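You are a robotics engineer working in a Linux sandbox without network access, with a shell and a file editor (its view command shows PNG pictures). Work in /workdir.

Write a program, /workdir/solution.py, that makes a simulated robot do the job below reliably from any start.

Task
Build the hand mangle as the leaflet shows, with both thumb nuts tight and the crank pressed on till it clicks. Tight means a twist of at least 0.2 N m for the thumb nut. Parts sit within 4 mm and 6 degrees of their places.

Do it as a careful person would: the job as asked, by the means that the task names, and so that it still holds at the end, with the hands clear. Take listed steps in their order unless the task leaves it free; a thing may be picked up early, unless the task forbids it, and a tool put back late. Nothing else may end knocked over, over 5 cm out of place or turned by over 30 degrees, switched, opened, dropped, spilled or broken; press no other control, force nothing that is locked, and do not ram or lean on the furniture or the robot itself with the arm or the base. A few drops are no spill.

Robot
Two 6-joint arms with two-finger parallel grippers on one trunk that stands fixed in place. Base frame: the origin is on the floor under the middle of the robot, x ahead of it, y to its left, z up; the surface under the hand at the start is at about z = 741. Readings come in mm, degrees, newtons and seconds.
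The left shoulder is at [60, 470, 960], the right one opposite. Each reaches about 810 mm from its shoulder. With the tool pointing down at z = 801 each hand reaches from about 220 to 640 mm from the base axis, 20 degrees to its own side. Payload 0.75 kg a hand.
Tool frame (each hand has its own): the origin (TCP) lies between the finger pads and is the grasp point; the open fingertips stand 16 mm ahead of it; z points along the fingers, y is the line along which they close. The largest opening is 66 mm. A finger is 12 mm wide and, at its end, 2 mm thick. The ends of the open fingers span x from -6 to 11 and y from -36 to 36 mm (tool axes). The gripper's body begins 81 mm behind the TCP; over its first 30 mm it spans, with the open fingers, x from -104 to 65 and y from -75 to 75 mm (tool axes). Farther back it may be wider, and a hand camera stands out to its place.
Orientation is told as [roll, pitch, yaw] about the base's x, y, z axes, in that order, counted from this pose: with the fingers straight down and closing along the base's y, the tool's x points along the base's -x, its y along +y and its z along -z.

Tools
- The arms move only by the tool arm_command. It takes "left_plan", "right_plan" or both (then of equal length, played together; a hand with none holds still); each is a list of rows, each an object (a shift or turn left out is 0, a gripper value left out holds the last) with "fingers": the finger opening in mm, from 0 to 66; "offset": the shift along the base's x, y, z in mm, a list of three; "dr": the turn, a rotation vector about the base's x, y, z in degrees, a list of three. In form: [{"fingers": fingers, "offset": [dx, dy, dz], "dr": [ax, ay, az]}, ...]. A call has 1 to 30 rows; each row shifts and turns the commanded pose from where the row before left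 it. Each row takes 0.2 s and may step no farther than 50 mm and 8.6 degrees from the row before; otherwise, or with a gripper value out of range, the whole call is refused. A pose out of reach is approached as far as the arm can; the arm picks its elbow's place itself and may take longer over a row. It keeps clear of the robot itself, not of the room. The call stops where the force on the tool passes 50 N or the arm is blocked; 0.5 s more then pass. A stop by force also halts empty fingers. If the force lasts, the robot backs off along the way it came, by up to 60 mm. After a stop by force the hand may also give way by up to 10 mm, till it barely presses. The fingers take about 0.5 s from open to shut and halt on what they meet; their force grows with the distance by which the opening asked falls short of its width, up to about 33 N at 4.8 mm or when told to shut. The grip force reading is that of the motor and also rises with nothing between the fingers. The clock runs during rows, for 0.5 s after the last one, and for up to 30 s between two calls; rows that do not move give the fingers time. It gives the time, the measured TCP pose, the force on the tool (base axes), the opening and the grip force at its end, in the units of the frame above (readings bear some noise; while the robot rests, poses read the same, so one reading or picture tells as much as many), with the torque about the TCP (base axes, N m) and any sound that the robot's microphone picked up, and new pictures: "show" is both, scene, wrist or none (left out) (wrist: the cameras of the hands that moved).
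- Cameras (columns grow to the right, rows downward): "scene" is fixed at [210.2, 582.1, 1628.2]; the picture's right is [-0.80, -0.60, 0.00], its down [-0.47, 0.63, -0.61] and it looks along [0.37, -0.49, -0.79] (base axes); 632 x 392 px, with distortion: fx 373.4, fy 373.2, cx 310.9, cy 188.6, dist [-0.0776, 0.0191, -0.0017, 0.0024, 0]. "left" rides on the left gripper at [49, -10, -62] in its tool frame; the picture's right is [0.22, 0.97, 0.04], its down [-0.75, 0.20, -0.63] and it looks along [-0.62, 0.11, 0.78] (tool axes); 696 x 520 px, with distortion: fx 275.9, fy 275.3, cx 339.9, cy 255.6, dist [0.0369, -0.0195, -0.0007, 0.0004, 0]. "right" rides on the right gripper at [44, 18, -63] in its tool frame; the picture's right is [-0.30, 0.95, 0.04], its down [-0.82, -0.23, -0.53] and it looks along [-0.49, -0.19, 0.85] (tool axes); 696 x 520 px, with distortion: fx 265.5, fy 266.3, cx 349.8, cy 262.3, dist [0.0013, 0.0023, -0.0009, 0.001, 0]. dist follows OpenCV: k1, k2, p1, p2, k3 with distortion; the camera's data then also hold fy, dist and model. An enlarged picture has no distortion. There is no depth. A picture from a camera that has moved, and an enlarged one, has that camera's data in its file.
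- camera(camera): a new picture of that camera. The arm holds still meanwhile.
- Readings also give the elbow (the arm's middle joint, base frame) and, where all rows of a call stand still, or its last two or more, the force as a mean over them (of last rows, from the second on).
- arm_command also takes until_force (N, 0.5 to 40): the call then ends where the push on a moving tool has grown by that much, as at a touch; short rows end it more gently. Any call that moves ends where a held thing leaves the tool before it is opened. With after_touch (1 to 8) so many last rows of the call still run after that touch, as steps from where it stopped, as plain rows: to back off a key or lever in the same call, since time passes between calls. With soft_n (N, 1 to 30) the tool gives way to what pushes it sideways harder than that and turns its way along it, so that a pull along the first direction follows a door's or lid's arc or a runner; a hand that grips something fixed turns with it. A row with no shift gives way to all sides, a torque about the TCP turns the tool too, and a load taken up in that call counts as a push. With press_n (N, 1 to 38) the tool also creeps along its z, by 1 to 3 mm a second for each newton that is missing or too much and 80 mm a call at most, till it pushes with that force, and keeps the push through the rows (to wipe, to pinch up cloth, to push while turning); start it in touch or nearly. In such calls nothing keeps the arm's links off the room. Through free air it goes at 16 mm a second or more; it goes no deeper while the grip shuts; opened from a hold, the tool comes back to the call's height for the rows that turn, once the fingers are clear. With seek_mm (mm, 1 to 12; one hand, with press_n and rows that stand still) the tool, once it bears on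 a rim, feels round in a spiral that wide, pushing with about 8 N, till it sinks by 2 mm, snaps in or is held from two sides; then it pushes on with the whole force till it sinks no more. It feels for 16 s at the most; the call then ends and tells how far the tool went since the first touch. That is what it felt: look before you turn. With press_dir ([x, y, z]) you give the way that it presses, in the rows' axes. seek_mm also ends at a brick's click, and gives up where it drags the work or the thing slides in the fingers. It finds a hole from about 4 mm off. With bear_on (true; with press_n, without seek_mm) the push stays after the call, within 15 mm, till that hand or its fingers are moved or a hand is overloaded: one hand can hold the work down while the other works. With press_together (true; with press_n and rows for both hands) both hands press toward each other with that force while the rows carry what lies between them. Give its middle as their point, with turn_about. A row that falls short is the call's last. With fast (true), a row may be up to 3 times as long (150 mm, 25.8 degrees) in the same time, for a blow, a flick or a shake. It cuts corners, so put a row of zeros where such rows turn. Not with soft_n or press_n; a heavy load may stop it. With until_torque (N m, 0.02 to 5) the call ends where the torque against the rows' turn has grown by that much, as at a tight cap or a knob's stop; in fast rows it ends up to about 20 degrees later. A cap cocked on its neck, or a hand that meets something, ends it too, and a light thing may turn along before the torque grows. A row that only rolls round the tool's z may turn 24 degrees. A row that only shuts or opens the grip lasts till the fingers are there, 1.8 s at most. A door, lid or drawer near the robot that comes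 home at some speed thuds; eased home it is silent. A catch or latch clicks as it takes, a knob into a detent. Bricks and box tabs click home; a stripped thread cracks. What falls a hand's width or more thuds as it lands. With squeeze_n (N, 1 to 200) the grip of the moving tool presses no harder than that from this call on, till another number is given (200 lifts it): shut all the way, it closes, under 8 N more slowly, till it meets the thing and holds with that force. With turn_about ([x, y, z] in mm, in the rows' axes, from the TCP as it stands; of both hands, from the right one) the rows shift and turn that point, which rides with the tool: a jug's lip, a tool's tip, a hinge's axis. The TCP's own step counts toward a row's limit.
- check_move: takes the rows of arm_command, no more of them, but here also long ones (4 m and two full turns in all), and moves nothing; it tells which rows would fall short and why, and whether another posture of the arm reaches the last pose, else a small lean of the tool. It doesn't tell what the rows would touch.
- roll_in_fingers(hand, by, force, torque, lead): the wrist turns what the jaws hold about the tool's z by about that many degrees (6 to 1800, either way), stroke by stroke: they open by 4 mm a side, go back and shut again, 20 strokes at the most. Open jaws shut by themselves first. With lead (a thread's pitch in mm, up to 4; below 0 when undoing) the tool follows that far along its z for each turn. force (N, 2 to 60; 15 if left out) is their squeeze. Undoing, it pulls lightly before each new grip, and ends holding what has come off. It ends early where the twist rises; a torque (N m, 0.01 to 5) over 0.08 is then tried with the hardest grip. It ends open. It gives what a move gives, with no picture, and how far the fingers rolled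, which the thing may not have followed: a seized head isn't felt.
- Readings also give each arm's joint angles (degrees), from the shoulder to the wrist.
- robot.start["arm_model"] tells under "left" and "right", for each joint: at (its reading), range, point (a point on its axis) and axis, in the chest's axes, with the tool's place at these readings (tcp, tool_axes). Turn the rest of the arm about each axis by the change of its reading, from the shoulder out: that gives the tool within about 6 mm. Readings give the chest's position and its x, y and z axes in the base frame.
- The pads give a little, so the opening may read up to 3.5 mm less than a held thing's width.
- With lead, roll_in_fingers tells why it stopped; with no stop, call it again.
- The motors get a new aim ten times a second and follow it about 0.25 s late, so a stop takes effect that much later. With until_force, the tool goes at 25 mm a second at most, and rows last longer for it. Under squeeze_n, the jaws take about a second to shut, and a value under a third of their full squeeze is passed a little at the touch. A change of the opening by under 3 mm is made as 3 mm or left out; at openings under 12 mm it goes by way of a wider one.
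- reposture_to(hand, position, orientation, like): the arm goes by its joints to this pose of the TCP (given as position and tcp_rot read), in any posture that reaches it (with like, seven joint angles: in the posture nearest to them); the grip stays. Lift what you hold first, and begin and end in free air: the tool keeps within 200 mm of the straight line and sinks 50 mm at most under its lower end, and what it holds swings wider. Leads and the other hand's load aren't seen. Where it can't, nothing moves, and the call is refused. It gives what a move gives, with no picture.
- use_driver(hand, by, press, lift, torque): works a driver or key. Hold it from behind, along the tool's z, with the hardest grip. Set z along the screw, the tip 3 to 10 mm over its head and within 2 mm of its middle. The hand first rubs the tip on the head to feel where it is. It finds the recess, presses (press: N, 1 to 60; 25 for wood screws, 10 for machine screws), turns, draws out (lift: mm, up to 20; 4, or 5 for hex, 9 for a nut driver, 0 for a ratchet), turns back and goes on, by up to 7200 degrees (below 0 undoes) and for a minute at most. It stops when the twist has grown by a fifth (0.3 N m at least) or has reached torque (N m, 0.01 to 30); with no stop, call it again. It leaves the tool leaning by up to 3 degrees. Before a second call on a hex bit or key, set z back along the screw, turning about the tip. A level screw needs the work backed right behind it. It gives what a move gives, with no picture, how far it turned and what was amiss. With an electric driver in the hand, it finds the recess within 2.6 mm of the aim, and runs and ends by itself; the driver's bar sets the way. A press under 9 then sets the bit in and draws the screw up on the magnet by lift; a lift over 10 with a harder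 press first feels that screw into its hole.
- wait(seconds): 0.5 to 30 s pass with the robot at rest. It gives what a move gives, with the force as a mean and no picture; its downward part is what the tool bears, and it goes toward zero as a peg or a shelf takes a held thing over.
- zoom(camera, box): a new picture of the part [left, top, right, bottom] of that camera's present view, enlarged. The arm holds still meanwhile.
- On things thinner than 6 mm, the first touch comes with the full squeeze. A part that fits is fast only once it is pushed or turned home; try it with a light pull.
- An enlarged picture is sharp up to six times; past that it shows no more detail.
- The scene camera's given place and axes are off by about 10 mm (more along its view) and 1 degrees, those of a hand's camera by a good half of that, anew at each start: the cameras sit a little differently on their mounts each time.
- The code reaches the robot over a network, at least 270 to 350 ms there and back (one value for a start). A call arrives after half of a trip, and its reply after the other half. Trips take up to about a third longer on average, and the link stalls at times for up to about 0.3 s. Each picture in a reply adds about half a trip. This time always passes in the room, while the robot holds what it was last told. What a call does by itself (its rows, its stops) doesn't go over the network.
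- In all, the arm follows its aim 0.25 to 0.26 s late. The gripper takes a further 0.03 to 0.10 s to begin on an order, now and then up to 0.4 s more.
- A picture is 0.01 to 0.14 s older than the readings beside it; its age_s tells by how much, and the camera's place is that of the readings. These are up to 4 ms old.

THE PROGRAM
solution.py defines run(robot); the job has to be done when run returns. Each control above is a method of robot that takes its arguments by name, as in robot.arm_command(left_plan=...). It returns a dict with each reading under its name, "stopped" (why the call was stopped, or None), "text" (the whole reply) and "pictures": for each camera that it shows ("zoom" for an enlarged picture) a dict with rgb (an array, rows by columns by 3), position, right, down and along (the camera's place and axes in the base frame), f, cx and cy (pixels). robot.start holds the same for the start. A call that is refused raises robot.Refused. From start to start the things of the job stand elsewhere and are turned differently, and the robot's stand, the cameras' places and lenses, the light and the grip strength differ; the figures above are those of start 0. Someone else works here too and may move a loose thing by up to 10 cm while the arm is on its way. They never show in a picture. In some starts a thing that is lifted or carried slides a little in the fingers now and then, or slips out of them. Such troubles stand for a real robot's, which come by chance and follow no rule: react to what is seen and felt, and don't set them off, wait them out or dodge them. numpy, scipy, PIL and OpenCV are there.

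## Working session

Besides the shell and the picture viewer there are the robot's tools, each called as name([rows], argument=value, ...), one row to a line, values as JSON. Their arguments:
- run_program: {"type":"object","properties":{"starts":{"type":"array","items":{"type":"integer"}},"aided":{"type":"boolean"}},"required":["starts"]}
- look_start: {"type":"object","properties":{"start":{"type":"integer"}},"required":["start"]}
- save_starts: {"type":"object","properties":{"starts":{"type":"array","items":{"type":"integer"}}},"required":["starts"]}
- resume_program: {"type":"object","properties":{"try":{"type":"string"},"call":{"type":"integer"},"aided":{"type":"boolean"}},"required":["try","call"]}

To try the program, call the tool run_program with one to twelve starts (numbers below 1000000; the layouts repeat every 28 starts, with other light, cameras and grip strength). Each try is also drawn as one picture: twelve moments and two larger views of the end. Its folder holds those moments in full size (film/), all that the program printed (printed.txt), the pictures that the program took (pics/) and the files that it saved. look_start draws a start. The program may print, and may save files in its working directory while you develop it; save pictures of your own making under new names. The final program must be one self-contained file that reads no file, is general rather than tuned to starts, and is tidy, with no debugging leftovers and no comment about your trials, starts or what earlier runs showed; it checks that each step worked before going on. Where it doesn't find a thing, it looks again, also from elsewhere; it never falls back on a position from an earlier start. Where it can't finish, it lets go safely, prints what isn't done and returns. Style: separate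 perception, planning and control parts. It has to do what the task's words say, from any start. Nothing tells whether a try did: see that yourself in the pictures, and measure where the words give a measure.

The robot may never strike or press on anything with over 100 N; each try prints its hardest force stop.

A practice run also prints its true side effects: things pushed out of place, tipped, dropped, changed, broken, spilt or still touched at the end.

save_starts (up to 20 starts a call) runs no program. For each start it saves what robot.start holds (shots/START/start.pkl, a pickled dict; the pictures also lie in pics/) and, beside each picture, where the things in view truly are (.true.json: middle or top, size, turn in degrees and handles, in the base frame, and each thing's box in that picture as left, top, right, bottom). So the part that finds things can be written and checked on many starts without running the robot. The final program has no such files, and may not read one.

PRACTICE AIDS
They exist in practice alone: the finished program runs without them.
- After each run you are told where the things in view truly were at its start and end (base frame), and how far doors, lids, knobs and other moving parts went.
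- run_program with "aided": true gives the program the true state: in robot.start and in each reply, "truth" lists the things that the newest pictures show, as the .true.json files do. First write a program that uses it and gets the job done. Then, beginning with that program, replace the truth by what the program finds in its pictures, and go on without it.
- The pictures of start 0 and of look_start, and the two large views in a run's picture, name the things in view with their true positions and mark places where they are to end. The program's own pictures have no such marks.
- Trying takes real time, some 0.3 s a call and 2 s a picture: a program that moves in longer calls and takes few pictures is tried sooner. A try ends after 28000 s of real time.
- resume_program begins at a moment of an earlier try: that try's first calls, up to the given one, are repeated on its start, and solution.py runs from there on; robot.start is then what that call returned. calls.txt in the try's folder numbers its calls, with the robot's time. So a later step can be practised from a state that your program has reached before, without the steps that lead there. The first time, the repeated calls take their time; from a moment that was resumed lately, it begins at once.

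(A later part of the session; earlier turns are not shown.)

```bash
cd /workdir; cat src/c_vision.py src/d_estimate.py
```

```text
# =============================================================================
# Perception: fitting shapes to the edges in pictures
# =============================================================================

class Picture:
    """A picture without distortion, and the pose of the camera that took it."""

    DARK = 24

    def __init__(self, data, camera, screens=()):
        self.focal = np.array([data['f'], data.get('fy', data['f'])], float)
        self.centre = np.array([data['cx'], data['cy']], float)
        self.rgb = np.ascontiguousarray(data['rgb'])
        self.size = np.array(self.rgb.shape[1::-1])
        self.lens = np.c_[np.diag(np.r_[self.focal, 0])[:, :2], np.r_[self.centre, 1]]
        self.border = 3
        if np.any(data.get('dist', 0)):
            distortion = np.array(data['dist'], float)
            maps = cv2.initUndistortRectifyMap(self.lens, distortion, None, self.lens, tuple(self.size), cv2.CV_32FC1)
            self.rgb = cv2.remap(self.rgb, *maps, cv2.INTER_CUBIC, borderMode=cv2.BORDER_REPLICATE)
            self.border = 10
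        self.camera = camera
        self.screens = list(screens)

    @property
    def eye(self):
        return self.camera[:3, 3]

    def local(self, points):
        return (np.asarray(points, float) - self.eye) @ self.camera[:3, :3]

    def pixels(self, points):
        local = self.local(points)
        return local[..., :2] / np.maximum(local[..., 2:], 1.0) * self.focal + self.centre

    def scale(self, point):
        """Pixels per mm at a point."""
        return self.focal[0] / max(self.local(point)[2], 20.0)

    def rays(self, pixels):
        plane = (np.asarray(pixels, float) - self.centre) / self.focal
        return np.concatenate([plane, np.ones_like(plane[..., :1])], -1) @ self.camera[:3, :3].T

    def on_level(self, pixels, z):
        rays = self.rays(pixels)
        return self.eye + rays * (z - self.eye[2]) / np.minimum(rays[..., 2:], -1e-3)

    def shows(self, points, screens=()):
        """Which points lie in the picture, behind neither the given solids nor the camera's own hand."""
        points = np.asarray(points, float)
        pixels = self.pixels(points)
        seen = (self.local(points)[:, 2] > 10) & np.all((pixels > self.border) & (pixels < self.size - self.border), 1)
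        for solid in screens:
            seen[seen] = ~solid.hides(points[seen], self.eye, -0.25)
        local = self.local(points)
        for solid in self.screens:
            seen[seen] = ~solid.hides(local[seen], np.zeros(3), 0.0)
        return seen

    def sample(self, image, pixels):
        pixels = np.asarray(pixels, np.float32)
        flat = pixels.reshape(-1, 2)
        padded = np.pad(flat, ((0, -len(flat) % 512 or 512), (0, 0))).reshape(-1, 512, 2)
        values = cv2.remap(image, padded, None, cv2.INTER_LINEAR, borderMode=cv2.BORDER_REPLICATE)
        return values.reshape(-1, *image.shape[2:])[:len(flat)].reshape(*pixels.shape[:-1], *image.shape[2:])

    def smooth(self, low=(0, 0), high=(None, None)):
        return cv2.GaussianBlur(self.rgb[low[1]:high[1], low[0]:high[0]].astype(np.float32), (0, 0), 0.7)

    def _gradient(self, *box):
        smooth = cv2.GaussianBlur(np.log(self.smooth(*box) + self.DARK), (0, 0), 0.7)
        gx, gy = (cv2.Sobel(smooth, cv2.CV_32F, *order, scale=1 / 8) for order in ((1, 0), (0, 1)))
        xx, xy, yy = (cv2.GaussianBlur(cv2.transform(a * b, np.ones((1, 3))), (0, 0), 0.8)
                      for a, b in ((gx, gx), (gx, gy), (gy, gy)))
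        return np.sqrt(np.hypot(xx - yy, 2 * xy)), 0.5 * np.arctan2(2 * xy, xx - yy)

    @cached_property
    def faint(self):
        """The gradient at which an edge counts half."""
        return max(0.025, 4.0 * float(np.percentile(self._gradient()[0][::3, ::3], 35)))

    def edges(self, *box):
        """For each pixel, how clear an edge it is (0 to 1), and the direction of that edge's normal."""
        strength, direction = self._gradient(*box)
        around = cv2.GaussianBlur(strength, (0, 0), 4.0)
        return strength ** 2 / (strength ** 2 + self.faint ** 2 + (0.8 * around) ** 2), direction

    def mask(self, solids=()):
        """0 where the picture shows the camera's own hand or one of these solids, 1 elsewhere."""
        mask = np.zeros(self.size[::-1], np.uint8)
        mask[self.border:-self.border, self.border:-self.border] = 1
        for points in [solid.vertices for solid in self.screens] + [self.local(solid.vertices) for solid in solids]:
            if points[:, 2].min() < 3:
                shares = np.linspace(0, 1, 17)[:, None, None, None]
                points = (shares * points[:, None] + (1 - shares) * points).reshape(-1, 3)
                points = points[points[:, 2] > 3]
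            if len(points):
                pixels = points[:, :2] / points[:, 2:] * self.focal + self.centre
                cv2.fillConvexPoly(mask, cv2.convexHull(pixels.astype(np.int32)), 0)
        return cv2.erode(mask, np.ones((7, 7)))


class Outline:
    """The edge points of a placed shape that one picture should show."""

    BINS = 8

    def __init__(self, picture, shape, T, screens=(), most=500):
        self.picture = picture
        rows = shape.edges(apply(inverse(T), picture.eye))
        points, along = apply(T, rows[:, :3]), rows[:, 3:6] @ T[:3, :3].T
        step = picture.pixels(points + along * shape.SPACING) - picture.pixels(points)
        length = np.minimum(norm(step, axis=1), 8.0) * picture.shows(points)
        pitch = max(2.5, length.sum() / (2 * most))
        keep = np.flatnonzero(np.diff(np.floor(np.cumsum(length) / pitch), prepend=0) > 0)
        keep = keep[picture.shows(points[keep], [*shape.placed(T), *screens])]
        self.pitch = pitch
        self.points, self.weights = points[keep], rows[keep, 6]
        self.tangents = unit(step[keep])
        self.normals = self.tangents[:, ::-1] * (1, -1)
        self.pixels = picture.pixels(self.points)

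    def __len__(self):
        return len(self.points)

    def jacobian(self, pivot):
        """How far each edge point moves along its normal, in pixels, for a twist about the pivot."""
        local = self.picture.local(self.points)
        pull = self.normals * self.picture.focal / local[:, 2:]
        pull = np.c_[pull, -(pull * local[:, :2]).sum(1) / local[:, 2]] @ self.picture.camera[:3, :3].T
        return np.c_[pull, np.cross(self.points - pivot, pull)]

    def _box(self, pixels, margin):
        pixels = pixels.reshape(-1, 2)
        low = np.clip(pixels.min(0) - margin, 0, self.picture.size - 8).astype(int)
        return low, np.clip(pixels.max(0) + margin, low + 8, self.picture.size).astype(int)

    def match(self, twists, pivot, spread):
        """For each twist, the summed strength of like edges within the spread of the moved outline."""
        picture = self.picture
        turns = Rotation.from_rotvec(twists[:, 3:]).as_matrix().astype(np.float32)
        points = (self.points - pivot).astype(np.float32) @ turns.transpose(0, 2, 1) + (pivot + twists[:, None, :3])
        pixels = np.clip(np.rint(picture.pixels(points)).astype(int), 0, picture.size - 1)
        low, high = self._box(pixels, spread + 8)
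        strength, direction = picture.edges(low, high)
        disc = cv2.getStructuringElement(cv2.MORPH_ELLIPSE, (spread, spread))
        layers = (strength * np.square(np.square(np.cos(direction - k * np.pi / self.BINS) ** 2)) for k in range(self.BINS))
        response = np.stack([cv2.GaussianBlur(cv2.dilate(layer, disc), (0, 0), spread / 2) for layer in layers])
        bins = np.rint(np.arctan2(self.normals[:, 1], self.normals[:, 0]) * self.BINS / np.pi).astype(int) % self.BINS
        return response[bins, pixels[..., 1] - low[1], pixels[..., 0] - low[0]] @ self.weights

    def nearby_edges(self, reach):
        """Offsets and strengths of the edges that cross each point's normal within reach pixels."""
        steps = np.arange(-reach - 2, reach + 3)
        lanes = np.linspace(-0.5, 0.5, 3) * min(max(self.pitch, 3.0), 5.0)
        spots = (self.pixels[:, None, None] + self.normals[:, None, None] * steps[:, None, None]
                 + self.tangents[:, None, None] * lanes[:, None])
        low, high = self._box(spots, 4)
        profile = self.picture.sample(self.picture.smooth(low, high), spots - low).mean(2)
        change = (profile[:, 2:] - profile[:, :-2]) / 2
        slope = norm(change, axis=2)
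        before, here, after = slope[:, :-2], slope[:, 1:-1], slope[:, 2:]
        peak = (here > before) & (here >= after)
        offsets = steps[2:-2] + np.where(peak, 0.5 * (after - before) / np.maximum(2 * here - before - after, 1e-9), 0)
        contrast = norm(change[:, 1:-1] / (profile[:, 2:-2] + self.picture.DARK), axis=2)
        return offsets, peak * contrast ** 2 / (contrast ** 2 + self.picture.faint ** 2)


@dataclass
class Fit:
    """A pose found in pictures, and their evidence on a further twist about the pivot.

    match is the share of the shape's outline that the pictures bear out, count the number of points on it.
    """
    pose: np.ndarray
    pivot: np.ndarray
    information: np.ndarray
    gradient: np.ndarray = 0.0
    match: float = 1.0
    count: int = 0

    def placed(self, T):
        R = block_diag(T[:3, :3], T[:3, :3])
        return Fit(T @ self.pose, apply(T, self.pivot), R @ self.information @ R.T, R @ self.gradient, self.match, self.count)


def freedom(pivot, shifts=(0, 0, 0), turns=(0, 0, 0), about=None, axes=None):
    """Columns of twists about the pivot, each one standard error large; the turns are about another point if given."""
    axes = np.eye(3) if axes is None else axes[:3, :3]
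    lever = np.zeros(3) if about is None else pivot - about
    columns = [np.r_[size * axis, 0, 0, 0] for size, axis in zip(np.broadcast_to(shifts, 3), axes.T)]
    columns += [size * DEG * np.r_[np.cross(axis, lever), axis] for size, axis in zip(np.broadcast_to(turns, 3), axes.T)]
    return np.array(columns).T


def search_pose(pictures, shape, T, pivot, basis, screens=()):
    """The best poses within the basis' freedom, as far as that shows, by an annealed random search on blurred edges."""
    outlines = [outline for outline in (Outline(p, shape, T, screens, 160) for p in pictures) if len(outline)]
    if not outlines:
        return []
    rng = np.random.default_rng(0)
    jacobian = np.concatenate([outline.jacobian(pivot) for outline in outlines]) @ basis
    _, gains, directions = np.linalg.svd(jacobian / np.sqrt(len(jacobian)), full_matrices=False)
    if gains[0] < 1.5:
        return []
    basis, gains = basis @ directions[gains >= 1.5].T, gains[gains >= 1.5]
    total = sum(outline.weights.sum() for outline in outlines)
    effort = int(np.clip(0.2 * np.prod(1 + gains / 3), 6, 24))
    cloud = rng.normal(size=(100 * effort, len(gains))) * 1.2
    cloud[0] = 0
    for spread in [s for s in (17, 9, 5) if s < gains[0]] + [3, 3, 1]:
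        score = sum(outline.match(cloud @ basis.T, pivot, spread) for outline in outlines) / total
        score -= 0.004 * (cloud ** 2).sum(1)
        order = list(np.argsort(-score)[:600])
        leaders = []
        while order and len(leaders) < effort:
            leaders.append(cloud[order[0]])
            apart = norm((cloud[order] - leaders[-1]) * gains, axis=1) > 0.6 * spread + 1
            order = list(np.array(order)[apart])
        steps = np.minimum(0.35 * (spread + 1) / np.maximum(gains, 1e-6), 0.5)
        cloud = np.repeat(leaders, 50, 0)
        cloud = np.r_[leaders, cloud + rng.normal(size=cloud.shape) * steps * rng.uniform(0.3, 1.2, (len(cloud), 1))]
    return [moved(T, basis @ leader, pivot) for leader in leaders]


def refine_pose(pictures, shape, T, expected, pivot, basis, screens=(), reaches=(6, 3)):
    """Robust least squares on the nearest edges, drawn toward the expected pose as the basis allows."""
    state = np.linalg.lstsq(basis, twist_between(expected, T, pivot), rcond=1e-6)[0]
    information, gradient, match, count = np.zeros((6, 6)), np.zeros(6), 0.0, 0
    for reach in reaches:
        T = moved(expected, basis @ state, pivot)
        outlines = [outline for outline in (Outline(p, shape, T, screens) for p in pictures) if len(outline)]
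        if not outlines:
            break
        offsets, strengths = (np.concatenate(part) for part in zip(*(o.nearby_edges(reach) for o in outlines)))
        full = np.concatenate([o.jacobian(pivot) for o in outlines])
        weights = np.concatenate([o.weights for o in outlines])
        noise = np.hypot(0.5, 0.12 * norm(full[:, :3], axis=1))
        worth = np.concatenate([np.full(len(o), min(1.0, o.pitch / 25)) for o in outlines]) / noise ** 2
        jacobian, step, count = full @ basis, np.zeros(len(state)), len(full)
        for width in np.geomspace(reach / 2, reach / 4, 7):
            error = offsets - (jacobian @ step)[:, None]
            likely = strengths * np.exp(-0.5 * (error / np.hypot(width, noise)[:, None]) ** 2)
            best = (np.arange(count), likely.argmax(1))
            trust = likely[best] * weights * worth
            system = jacobian.T @ (jacobian * trust[:, None]) + np.eye(len(state))
            step = np.linalg.solve(system, jacobian.T @ (trust * offsets[best]) - state)
        state = state + step
        information = full.T @ (full * trust[:, None])
        gradient = full.T @ (trust * (offsets[best] - jacobian @ step))
        match = likely[best] @ weights / weights.sum()
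    return Fit(moved(expected, basis @ state, pivot), pivot, information, gradient, match, count)


def fit_pose(pictures, shape, expected, pivot, basis, screens=(), tries=2):
    """The best fit of a shape near its expected pose."""
    starts = [expected] + (search_pose(pictures, shape, expected, pivot, basis, screens)[:tries] if tries else [])
    fits = [refine_pose(pictures, shape, T, expected, pivot, basis, screens) for T in starts]
    to_state = np.linalg.pinv(basis, 1e-6)
    return max(fits, key=lambda fit: fit.match - 0.003 * norm(to_state @ twist_between(expected, fit.pose, pivot)) ** 2)
# =============================================================================
# Perception: one joint estimate of the arms, the cameras and the things
# =============================================================================

def twist_map(T, pivot):
    """The matrix that turns a twist in a pose's own axes into one about the pivot."""
    R = T[:3, :3]
    return np.block([[R, np.cross(R.T, pivot - T[:3, 3]).T], [np.zeros((3, 3)), R]])


def errors(shifts=0.0, turns=0.0):
    """Six standard errors, from mm and degrees."""
    return np.r_[np.broadcast_to(shifts, 3), DEG * np.broadcast_to(turns, 3)]


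class Frame:
    """An uncertain pose, held relative to a parent frame."""

    def __init__(self, parent, local):
        self.parent, self.local = parent, local
        self.index = None

    @property
    def pose(self):
        return self.local if self.parent is None else self.parent.pose @ self.local

    def lever(self, pivot):
        return twist_map(self.pose, pivot)

    def correct(self, error):
        self.local = self.local @ pose(error[:3], rotation_matrix(error[3:]))


class Joints(Frame):
    """The end of an arm, uncertain by the offsets of its joints' readings."""

    def __init__(self, linkage, reading):
        super().__init__(None, None)
        self.linkage, self.reading, self.offsets = linkage, reading, np.zeros(6)

    @property
    def pose(self):
        return self.linkage.tool(self.reading + self.offsets)

    def lever(self, pivot):
        return self.linkage.jacobian(self.reading + self.offsets, pivot)

    def correct(self, error):
        self.offsets = self.offsets + error


class Estimate:
    """A tree of frames with one covariance: an error-state Kalman filter."""

    def __init__(self):
        self.frames, self.doubts, self.covariance = [], np.zeros(0), np.zeros((0, 0))

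    def add(self, frame, doubt):
        frame.index = slice(6 * len(self.frames), 6 * len(self.frames) + 6)
        self.frames.append(frame)
        self.covariance = block_diag(self.covariance, np.diag(doubt ** 2))
        self.doubts = np.r_[self.doubts, doubt]
        return frame

    def restart(self):
        """Forgets all evidence, but keeps the poses."""
        self.covariance = np.diag(self.doubts ** 2)

    def _lever(self, frame, viewer, pivot):
        """How the state moves a frame against a viewer, as a twist about the pivot."""
        lever = np.zeros((6, len(self.covariance)))
        for sign, link in ((1, frame), (-1, viewer)):
            while link is not None:
                lever[:, link.index] += sign * link.lever(pivot)
                link = link.parent
        return lever

    def freedom(self, frame, viewer, pivot):
        """Columns of twists, each one standard error large, by which a frame may lie off as the viewer sees it."""
        lever = self._lever(frame, viewer, pivot)
        return np.linalg.cholesky(lever @ self.covariance @ lever.T + np.diag(errors(0.3, 0.2) ** 2))

    def absorb(self, frame, viewer, fit, floor):
        """Takes in a fit of a frame as seen from the viewer; floor is its least error."""
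        lever = self._lever(frame, viewer, fit.pivot)
        surprise = fit.information @ twist_between(frame.pose, fit.pose, fit.pivot) + fit.gradient
        spread = lever @ self.covariance @ lever.T + np.diag(floor ** 2)
        gain = self.covariance @ lever.T @ np.linalg.inv(np.eye(6) + fit.information @ spread)
        self.covariance = self.covariance - gain @ fit.information @ lever @ self.covariance
        self.covariance = (self.covariance + self.covariance.T) / 2
        for other, error in zip(self.frames, (gain @ surprise).reshape(-1, 6)):
            other.correct(error)

    def fade(self, frame, keep, doubt):
        """Keeps a share of what is known of a frame's own error, and makes the rest up to the doubt."""
        self.covariance[frame.index] *= keep
        self.covariance[:, frame.index] *= keep
        self.covariance[frame.index, frame.index] += (1 - keep ** 2) * np.diag(doubt ** 2)

    def loosen(self, frame, pivot, basis):
        """Allows for the frame having moved by these twists about the pivot."""
        own = np.linalg.solve(frame.lever(pivot), basis)
        self.covariance[frame.index, frame.index] += own @ own.T

    def hand_over(self, frame, parent):
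        """From now on the frame moves with another parent."""
        T = frame.pose
        change = np.eye(len(self.covariance))
        change[frame.index] = np.linalg.solve(frame.lever(T[:3, 3]), self._lever(frame, parent, T[:3, 3]))
        self.covariance = change @ self.covariance @ change.T
        frame.parent, frame.local = parent, inverse(parent.pose) @ T
```

```bash
cd /workdir/dev; cat harness.py mk.py x2.py lg.sh lk.py ed.py
```

```text
# executed after src in the same namespace
import pickle,time,os,sys,traceback,resource
np.set_printoptions(precision=1,suppress=True,linewidth=200)
KINDS={k.name:k for k in STOCK+[BASE,TABLE]}
CLASSES={n:c for n,c in list(globals().items()) if isinstance(c,type) and n in 'Job Arm Servo Scene Hand Thing Frame Joints Estimate Linkage Gripper Solid Shape Seat Pinch Shot Picture Fit Carry Stop Track'.split()}
class _P(pickle.Pickler):
    def persistent_id(s,o):
        if isinstance(o,Kind): return ('k',o.name)
        if isinstance(o,type) and CLASSES.get(o.__name__) is o: return ('c',o.__name__)
        if isinstance(o,Spy): return ('r',0)
        if isinstance(o,np.ndarray) and o.dtype==np.uint8 and o.ndim==3: return ('j',cv2.imencode('.jpg',o,[cv2.IMWRITE_JPEG_QUALITY,96,cv2.IMWRITE_JPEG_SAMPLING_FACTOR,cv2.IMWRITE_JPEG_SAMPLING_FACTOR_444])[1].tobytes())
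class _U(pickle.Unpickler):
    def persistent_load(s,p):
        return KINDS[p[1]] if p[0]=='k' else CLASSES[p[1]] if p[0]=='c' else Spy.one if p[0]=='r' else cv2.imdecode(np.frombuffer(p[1],np.uint8),1)
def save(o,f):
    with open(f,'wb') as h: _P(h).dump(o)
def load(f): return _U(open(f,'rb')).load()
def log(*a):
    if Spy.one: print(*a,file=Spy.one.file,flush=True)
    else: print(*a)
D6=np.r_[1,1,1,[1/DEG]*3]
class Spy:
    one=None
    def __init__(s,robot,n=0):
        s.robot,s.n,s.start,s.Refused,s.truth,s.t=robot,n,robot.start,robot.Refused,[],0;s.file=open('log.txt','w');Spy.one=s
    def __getattr__(s,name):
        def call(**k):
            s.n+=1;r=getattr(s.robot,name)(**k);s.t=r.get('time_s',s.t)
            with open('calls.pkl','ab') as f: pickle.dump((s.n,name,k,{a:b if a!='pictures' else {c:{x:y for x,y in d.items() if x!='rgb'} for c,d in b.items()} for a,b in r.items()}),f)
            if r.get('pictures'): s.truth=r.get('truth') or []
            if 'time_s' in r:
                for h in ('left','right'):
                    if h+'_plan' in k or k.get('hand')==h:
                        rows=k.get(h+'_plan',[]);o={a:b for a,b in k.items() if '_plan' not in a}
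                        snd={a:b for a,b in r.items() if not a.startswith(('left','right','chest')) and a not in('text','time_s','truth','pictures','stops so far') and b}
                        log('  #%d %.0fs %s %d%s'%(s.n,s.t,h[0].upper(),len(rows),' f%d'%rows[0]['fingers'] if rows and 'fingers' in rows[0] else ''),np.array(r[h+'_position']),'F',np.round(r[h+'_ft_force']),'w',r[h+'_gripper_width'],o or '',snd or '',r['text'][:300] if name!='arm_command' else '')
            return r
        return call
def short(t): return t.kind.name.split()[0 if 'bear' in t.kind.name or 'roll' in t.kind.name else -1]
def truth_err(S,t):
    L=[x for x in (Spy.one.truth if Spy.one else []) if x['name'].endswith(t.kind.name) and 'centre' in x]
    if not L: return ''
    x=min(L,key=lambda x:norm(t.middle-x['centre']));e=t.middle-x['centre']
    return 'e(%.0f,%.0f,%.0f)'%tuple(e) if norm(e)<40 else 'e?'
def patch(cls,name):
    def deco(f):
        old=getattr(cls,name) if isinstance(cls,type) else globals()[name]
        new=lambda *a,**k:f(old,*a,**k)
        setattr(cls,name,new) if isinstance(cls,type) else globals().__setitem__(name,new)
    return deco
_fits=[];_notes=[]
@patch(None,'fit_pose')
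def _(old,*a,**k):
    f=old(*a,**k);_fits.append(f);del _fits[:-3];return f
@patch(Scene,'refit')
def _(old,S,shot,t,*a,**k):
    del _fits[:];before=inverse(shot.hand.tool_at(shot.reading))@t.pose;v=old(S,shot,t,*a,**k)
    if v is not None:
        tw=twist_between(before,inverse(shot.hand.tool_at(shot.reading))@t.pose,apply(before,t.kind.shape.middle))
        _notes.append((t,'%s%s %s/%d d%.1f,%.1f'%(short(t),'*' if t.holder else '','>'.join('%d'%(100*f.match) for f in _fits),_fits[0].count,norm(tw[:3]),norm(tw[3:])/DEG)));del _notes[:-30]
    return v
@patch(Scene,'observe')
def _(old,S,shot,*wanted):
    n=Spy.one.n if Spy.one else 0
    if n: save((S,shot,wanted),'look_%04d.pkl'%n)
    del _notes[:];t=time.process_time();r=old(S,shot,*wanted)
    log('  #%d look %.1fs'%(n,time.process_time()-t),' | '.join(s+(' '+truth_err(S,th) if th in wanted or th.kind is BASE else '') for th,s in _notes));return r
@patch(Arm,'push')
def _(old,arm,*tools,**k):
    old(arm,*tools,**k);log('      off',twist_between(tools[-1],arm.hand.tool.pose,tools[-1][:3,3])*D6)
@patch(Arm,'run_up')
def _(old,arm,T,o):
    old(arm,T,o);log('      offR',twist_between(T,arm.hand.tool.pose,T[:3,3])*D6)
@patch(Servo,'learn')
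def _(old,sv,q):
    with open('calls.pkl','ab') as f: pickle.dump((Spy.one.n,'learn',dict(mass=sv.state[-1]),{}),f)
    old(sv,q)
@patch(Servo,'carry')
def _(old,sv,m):
    with open('calls.pkl','ab') as f: pickle.dump((Spy.one.n,'carry',dict(mass=m),{}),f)
    old(sv,m)
@patch(Track,'miss')
def _(old,tr):
    m=old(tr);log('      miss %.1f h %.1f'%(m,tr.height()-tr.length),twist_between(tr.part(tr.height()),tr.thing.pose,tr.thing.pose[:3,3])*D6);return m
for _n in ('pick','put'):
    @patch(None,_n)
    def _(old,arm,t,c,_n=_n):
        log(_n.upper(),short(t),arm.hand.name,'pinch',c.pinch.point,'skew',np.array(c.source.skew)/DEG,'lean %d/%d'%(lean_of((t.pose@c.grip)[:3,2])/DEG,lean_of((c.goal@c.grip)[:3,2])/DEG),'from',t.pose[:3,3],'to',c.goal[:3,3],'seat' if c.stop.seat else 'table','cpu %d'%time.process_time())
        r=old(arm,t,c)
        if t.seat: log('   seated',twist_between(t.kind.alike(t.seat.place,t.local),t.local,t.local[:3,3])*D6)
        return r
def checkpoint(job,label):
    save(job,'ck_%04d.pkl'%Spy.one.n);log('CK',Spy.one.n,label)
@patch(Job,'carry')
def _(old,job,t,*a,**k):
    checkpoint(job,short(t));return old(job,t,*a,**k)
@patch(Job,'recover')
def _(old,job,tr):
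    log('TROUBLE',repr(tr));return old(job,tr)
def harness(robot,script,ck=None):
    spy=Spy(robot,int(ck[-8:-4]) if ck else 0);job=load(ck) if ck else Job(spy)
    for a in job.arms.values():
        if len(a.servo.state)<25:
            i=[18]*6;a.servo.state=np.insert(a.servo.state,i,0);a.servo.covariance=np.insert(np.insert(a.servo.covariance,i,0,0),i,0,1)
    try: script(job)
    except Exception: e=sys.exc_info()[1];print(repr(e),[(f.name,f.lineno) for f in traceback.extract_tb(e.__traceback__) if f.name[0] not in '<_'],traceback.extract_tb(e.__traceback__)[-1].line)
    checkpoint(job,'end');print('calls',spy.n,'time',spy.t,'cpu %d'%time.process_time(),'MB',resource.getrusage(0).ru_maxrss//1024)
"mk.py script.py [checkpoint]: builds a practice solution.py"
import sys,glob
src='\n\n'.join(open(f).read() for f in sorted(glob.glob('/workdir/src/*.py')))
ck=glob.glob('/workdir/runs/%s*/ck_%04d.pkl'%(sys.argv[2],int(sys.argv[3])))[0] if len(sys.argv)>2 else None
s=src+'\n'+open('/workdir/dev/harness.py').read()+'\n'+open(sys.argv[1]).read()+'\ndef run(robot): harness(robot,script,%r)\n'%ck
compile(s,'s','exec');open('/workdir/solution.py','w').write(s)
STOP='thumb nut'
def script(job):
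    Job.recover=lambda s,t:1/0
    if not job.scene.things:
        job.survey();checkpoint(job,'survey')
    if not hasattr(job,'roomed') and not any(t.seat for t in job.scene.things) and ROOM: job.make_room()
    job.roomed=1
    for seat,_ in job.pairs():
        if seat.kind.name==STOP: break
        job.fill(seat)
ROOM=0
# lg.sh run [from] [to]: compact log
f=$(ls -d /workdir/runs/$1* | tail -1)/log.txt
python - $f ${2:-0} ${3:-99999} <<'P'
import sys,re
n=None;s=open(sys.argv[1]).read().replace('\n      off',' off')
for l in s.split('\n'):
    m=re.match(r'\s*(?:#|CK )(\d+)',l)
    if m: n=int(m[1])
    if n is None or int(sys.argv[2])<=n<=int(sys.argv[3]): print(re.sub(r'(\d)\.(?=[ \]])',r'\1',re.sub(r'\[ ','[',re.sub(r' +',' ',l))).replace(' ]',']').replace('-0 ','0 ').replace('-0]','0]'))
P
"lk.py run n n n: redo looks and draw"
from hl import *
ims=[];a=[x for x in sys.argv[2:] if x[0]!='-'];sc=2 if '-2' in sys.argv else 1
for n in a:
    S,shot,w=load(rundir(sys.argv[1])+'/look_%04d.pkl'%int(n))
    if '-b' not in sys.argv: S.observe(shot,*w)
    im=cv2.resize(shot.rgb,None,fx=sc,fy=sc,interpolation=cv2.INTER_CUBIC)
    for t in S.things if '-n' not in sys.argv else []:
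        if t.kind in FIXTURES: continue
        for x,y in np.rint((Outline(shot,t.kind.shape,t.pose,S.bodies(t),900).pixels+.5)*sc-.5).astype(int): im[y,x]=(255,255,0) if t.holder else (0,255,255)
    if sc==2:
        c=shot.pixels(shot.hand.tool.pose[:3,3]+15*shot.hand.tool.pose[:3,2]);im=cv2.getRectSubPix(im,(600,520),tuple(np.rint(c*2)+.5))
    ims.append(im)
mont(ims,min(2,len(ims)) if len(ims)<5 else 3,'../m.png',a)
def sub(f,a,b):
    f='/workdir/src/'+f if not f.startswith('/') else f
    import glob;f=glob.glob(f+'*')[0]
    s=open(f).read();assert s.count(a)==1,(f,a,s.count(a));open(f,'w').write(s.replace(a,b))
def between(f,a,b,new):
    "replace from the start of a up to (not including) b; b None = end of file"
    import glob;f=glob.glob('/workdir/src/'+f+'*')[0]
    s=open(f).read();assert s.count(a)==1,(f,a,s.count(a));i=s.index(a);j=len(s) if b is None else s.index(b,i+1)
    open(f,'w').write(s[:i]+new+s[j:])
```

```bash
cd /workdir; ls runs/020_start2 | head -50; ls runs/020_start2/film; ls *.png; cd dev; bash lg.sh 020 188 260
```

```text
calls.pkl
calls.txt
ck_0159.pkl
ck_0188.pkl
ck_0212.pkl
ck_0239.pkl
film
film.png
log.txt
look_0163.pkl
look_0165.pkl
look_0167.pkl
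look_0171.pkl
look_0173.pkl
look_0175.pkl
look_0177.pkl
look_0179.pkl
look_0181.pkl
look_0188.pkl
look_0192.pkl
look_0194.pkl
look_0198.pkl
look_0201.pkl
look_0203.pkl
look_0205.pkl
look_0212.pkl
look_0215.pkl
look_0217.pkl
look_0221.pkl
look_0224.pkl
look_0226.pkl
look_0228.pkl
look_0230.pkl
look_0232.pkl
look_0234.pkl
look_0236.pkl
look_0238.pkl
pics
printed.txt
solution.py
00_311s.png
01_329s.png
02_329s.png
03_347s.png
04_370s.png
05_370s.png
06_389s.png
07_389s.png
08_412s.png
09_435s.png
10_435s.png
11_451s.png
leaf.png
m.png
 #188 look 0.4s base 72/519 d0.3,0.1 e(2,5,-1) | pan 74>74/590 d1.2,0.6 e(2,4,-2)
 seated [0.3 -0.8 -0.6 0.5 -0.2 0]
CK 188 post
 #189 363s L 23 [278.5 481.2 1101] F [5 -1 3] w 13.2 
PICK post right pinch (0, 0, 130) skew [0 0] lean 59/59 from [555.8 -260.6 745.6] to [490 101.1 753] seat cpu 7
 #190 364s R 1 f28 [272.3 -505.3 1101.6] F [4 0 1] w 27.9 
 #191 370s R 24 [485.2 -253.5 922.7] F [1 1 1] w 27.9 
 #192 look 0.3s base 91/114 d2.0,0.2 e(2,5,-1) | post 67>69/285 d1.3,0.5 e(4,4,-1) | post 77/271 d0.8,1.8
 #193 372s R 3 [524.4 -249.7 903.5] F [-6 -3 2] w 27.9 off [1.2 1.9 2.2 0.1 0.1 0.1]
 #194 look 0.3s base 93/74 d0.4,0.0 e(2,4,-1) | post 72>72/301 d0.6,0.5 e(3,4,-1) | post 71/289 d0.5,0.6
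 #195 375s R 5 [547.4 -249.6 886.6] F [-4 -3 2] w 27.9 off [-1.2 1.9 0.1 0 -0.1 0.3]
 #196 376s R 1 f0 [547.9 -250 886.6] F [-5 -3 2] w 13.2 
 #197 378s R 6 [547.4 -251.6 934.1] F [0 0 -6] w 13.2 off [-0.3 0.8 0 -0.3 -0.1 0.2]
 #198 look 0.4s post* 69>68/249 d1.6,1.3 e(5,5,-0) | post 66/160 d0.7,0.1
PUT post right pinch (0, 0, 130) skew [0 0] lean 59/58 from [558 -258.2 795.5] to [490.3 101 753] seat cpu 8
 #199 386s R 30 [453.3 -75.8 947.6] F [-6 -6 -2] w 13.2 
 #200 389s R 10 [442.8 31.3 924.6] F [-8 -7 1] w 13.2 
 #201 look 0.3s base 89/136 d1.6,0.2 e(2,4,-1) | post* 69>69/247 d0.2,0.0 e(3,5,0)
 #202 392s R 2 [480.6 92.5 923.4] F [-12 -9 0] w 13.2 
 #203 look 0.4s base 77>80/60 d0.0,0.0 e(2,4,-1) | post* 68>67/249 d0.1,0.1 e(3,5,-0)
 #204 394s R 2 [483 92 908.9] F [1 2 2] w 13.2 off [0.2 0.8 -0.6 0.2 0 0.3]
 #205 look 0.3s post* 65>65/248 d0.1,0.1 e(2,5,-0)
 miss 1.5 h 4.1 [-0.1 1.5 0 0.3 0 0.3]
 #206 396s R 2 [481 92.2 898.4] F [1 0 2] w 13.2 off [-1.2 0.9 0.7 0.4 -0.1 0.2]
 #207 398s R 3 [480.2 92.5 883.7] F [-8 -6 1] w 13.2 off [-1.6 1.2 0.1 0.3 -0.3 0.3]
 #208 399s R 2 [481 92.3 874.9] F [-3 -3 4] w 13.2 off [-0.5 1.1 4 0.3 0.1 0.1]
 #209 400s R 1 [480.9 92.4 874.7] F [-1 0 -4] w 13.2 
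 #210 401s R 1 f19 [480.5 92.7 875.6] F [-3 -2 -3] w 19.2 
 #211 404s R 6 [485.3 39.6 906] F [7 7 -3] w 19.2 off [1.6 -1.9 -0.6 0.3 0.3 -0.3]
 #212 look 0.2s base 90/88 d0.4,0.0 e(2,4,-1) | post 62>67/242 d1.6,0.8 e(4,5,-0)
 seated [-0.1 0.5 -0.9 -0.1 0.5 0.6]
CK 212 post
PICK post right pinch (0, 0, 130) skew [0 0] lean 14/14 from [552.1 -311.2 745.9] to [503.8 -132.8 754.1] seat cpu 10
 #213 406s R 1 f28 [483.8 38.9 905.4] F [4 4 -4] w 28.2 
 #214 409s R 11 [540.8 -339.4 955.1] F [0 1 3] w 28.2 
 #215 look 0.2s base 75/171 d1.4,0.1 e(2,4,-1) | post 56>59/133 d0.6,0.4 e(5,5,-1)
 #216 412s R 4 [545.5 -327 909.7] F [1 0 3] w 28.2 off [0.2 0.7 0.2 0.1 0.1 0]
 #217 look 0.2s base 73/193 d0.5,0.1 e(2,4,-1) | post 56>56/219 d0.7,0.1 e(5,4,-1)
 #218 414s R 5 [547.7 -321.9 879.8] F [0 0 3] w 28.2 off [1.3 -1.8 -1.2 -0.1 0.1 -0.3]
 #219 416s R 1 f0 [547.8 -320.8 880] F [1 -1 2] w 13.2 
 #220 418s R 6 [549.5 -322 926.6] F [0 0 -6] w 13.2 off [1.4 -0.5 -1.2 0.1 0.1 0]
 #221 look 0.4s base 77/252 d0.2,0.1 e(3,4,-1) | post* 58>58/214 d1.1,0.8 e(4,4,-1)
PUT post right pinch (0, 0, 130) skew [0 0] lean 14/14 from [553.5 -310.1 793.8] to [504 -132.6 754.1] seat cpu 11
 #222 426s R 30 [516.3 -160.4 1006.1] F [-8 -7 -4] w 13.2 
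 #223 428s R 8 [499.1 -116.5 941.4] F [-5 -4 0] w 13.2 
 #224 look 0.3s base 82/457 d0.9,0.1 e(3,4,-1) | post* 64>66/217 d0.2,0.2 e(3,5,-2)
 #225 430s R 1 [500.8 -140.7 939.3] F [9 8 0] w 13.2 
 #226 look 0.5s base 79>79/497 d0.1,0.0 e(3,4,-1) | post* 64>65/218 d0.0,0.2 e(2,6,-2)
 #227 433s R 2 [498.1 -139.8 926.6] F [2 0 2] w 13.2 off [-0.8 -0.9 -0.4 0.1 -0.1 -0.4]
 #228 look 0.5s base 79>79/515 d0.1,0.0 e(3,4,-1) | post* 63>64/219 d0.0,0.1 e(3,6,-2)
 miss 1.8 h 3.7 [-1 -1.4 0 -0.1 -0.1 -0.4]
 #229 435s R 1 [499.5 -138.3 927.9] F [-8 -7 -3] w 13.2 off [0.6 0.8 0.9 -0.1 0 0]
 #230 look 0.5s base 78>81/518 d0.1,0.0 e(3,4,-1) | post* 63>64/213 d0.1,0.2 e(3,6,-2)
 miss 1.1 h 5.6 [0.1 0.5 0 -0.1 0.1 0]
 #231 437s R 2 [501.8 -137.4 921.9] F [3 4 10] w 13.2 off [3 1.4 5.4 0 -0.8 0.1]
 #232 look 0.3s base 79/493 d0.2,0.0 e(3,4,-1) | post* 63>64/217 d0.2,0.3 e(3,6,-2)
 #233 441s R 10 [500.9 -137.9 921.9] F [9 8 3] w 13.2 off [2.3 1.1 4.7 0.2 -0.9 0]
 #234 look 0.3s base 80/498 d0.1,0.0 e(3,4,-1) | post* 62>67/219 d0.1,0.2 e(3,6,-2)
 #235 445s R 10 [501.1 -137.6 921.8] F [7 5 2] w 13.2 off [2.6 1.4 6.4 0.5 -0.9 0.3]
 #236 look 0.3s base 82/498 d0.1,0.0 e(3,4,-1) | post* 64>64/221 d0.0,0.1 e(4,6,-2)
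 #237 449s R 10 [500.9 -138 921.8] F [10 8 3] w 13.2 off [2.5 1 7.9 0.5 -0.8 0.2]
 #238 look 0.3s base 81/501 d0.0,0.0 e(3,4,-1) | post* 63>64/221 d0.1,0.1 e(3,6,-2)
 #239 451s R 3 [499 -138.8 937.9] F [2 1 -5] w 13.2 off [0.6 0.5 -1.9 -0.2 0.2 0.4]
CK 239 end
```

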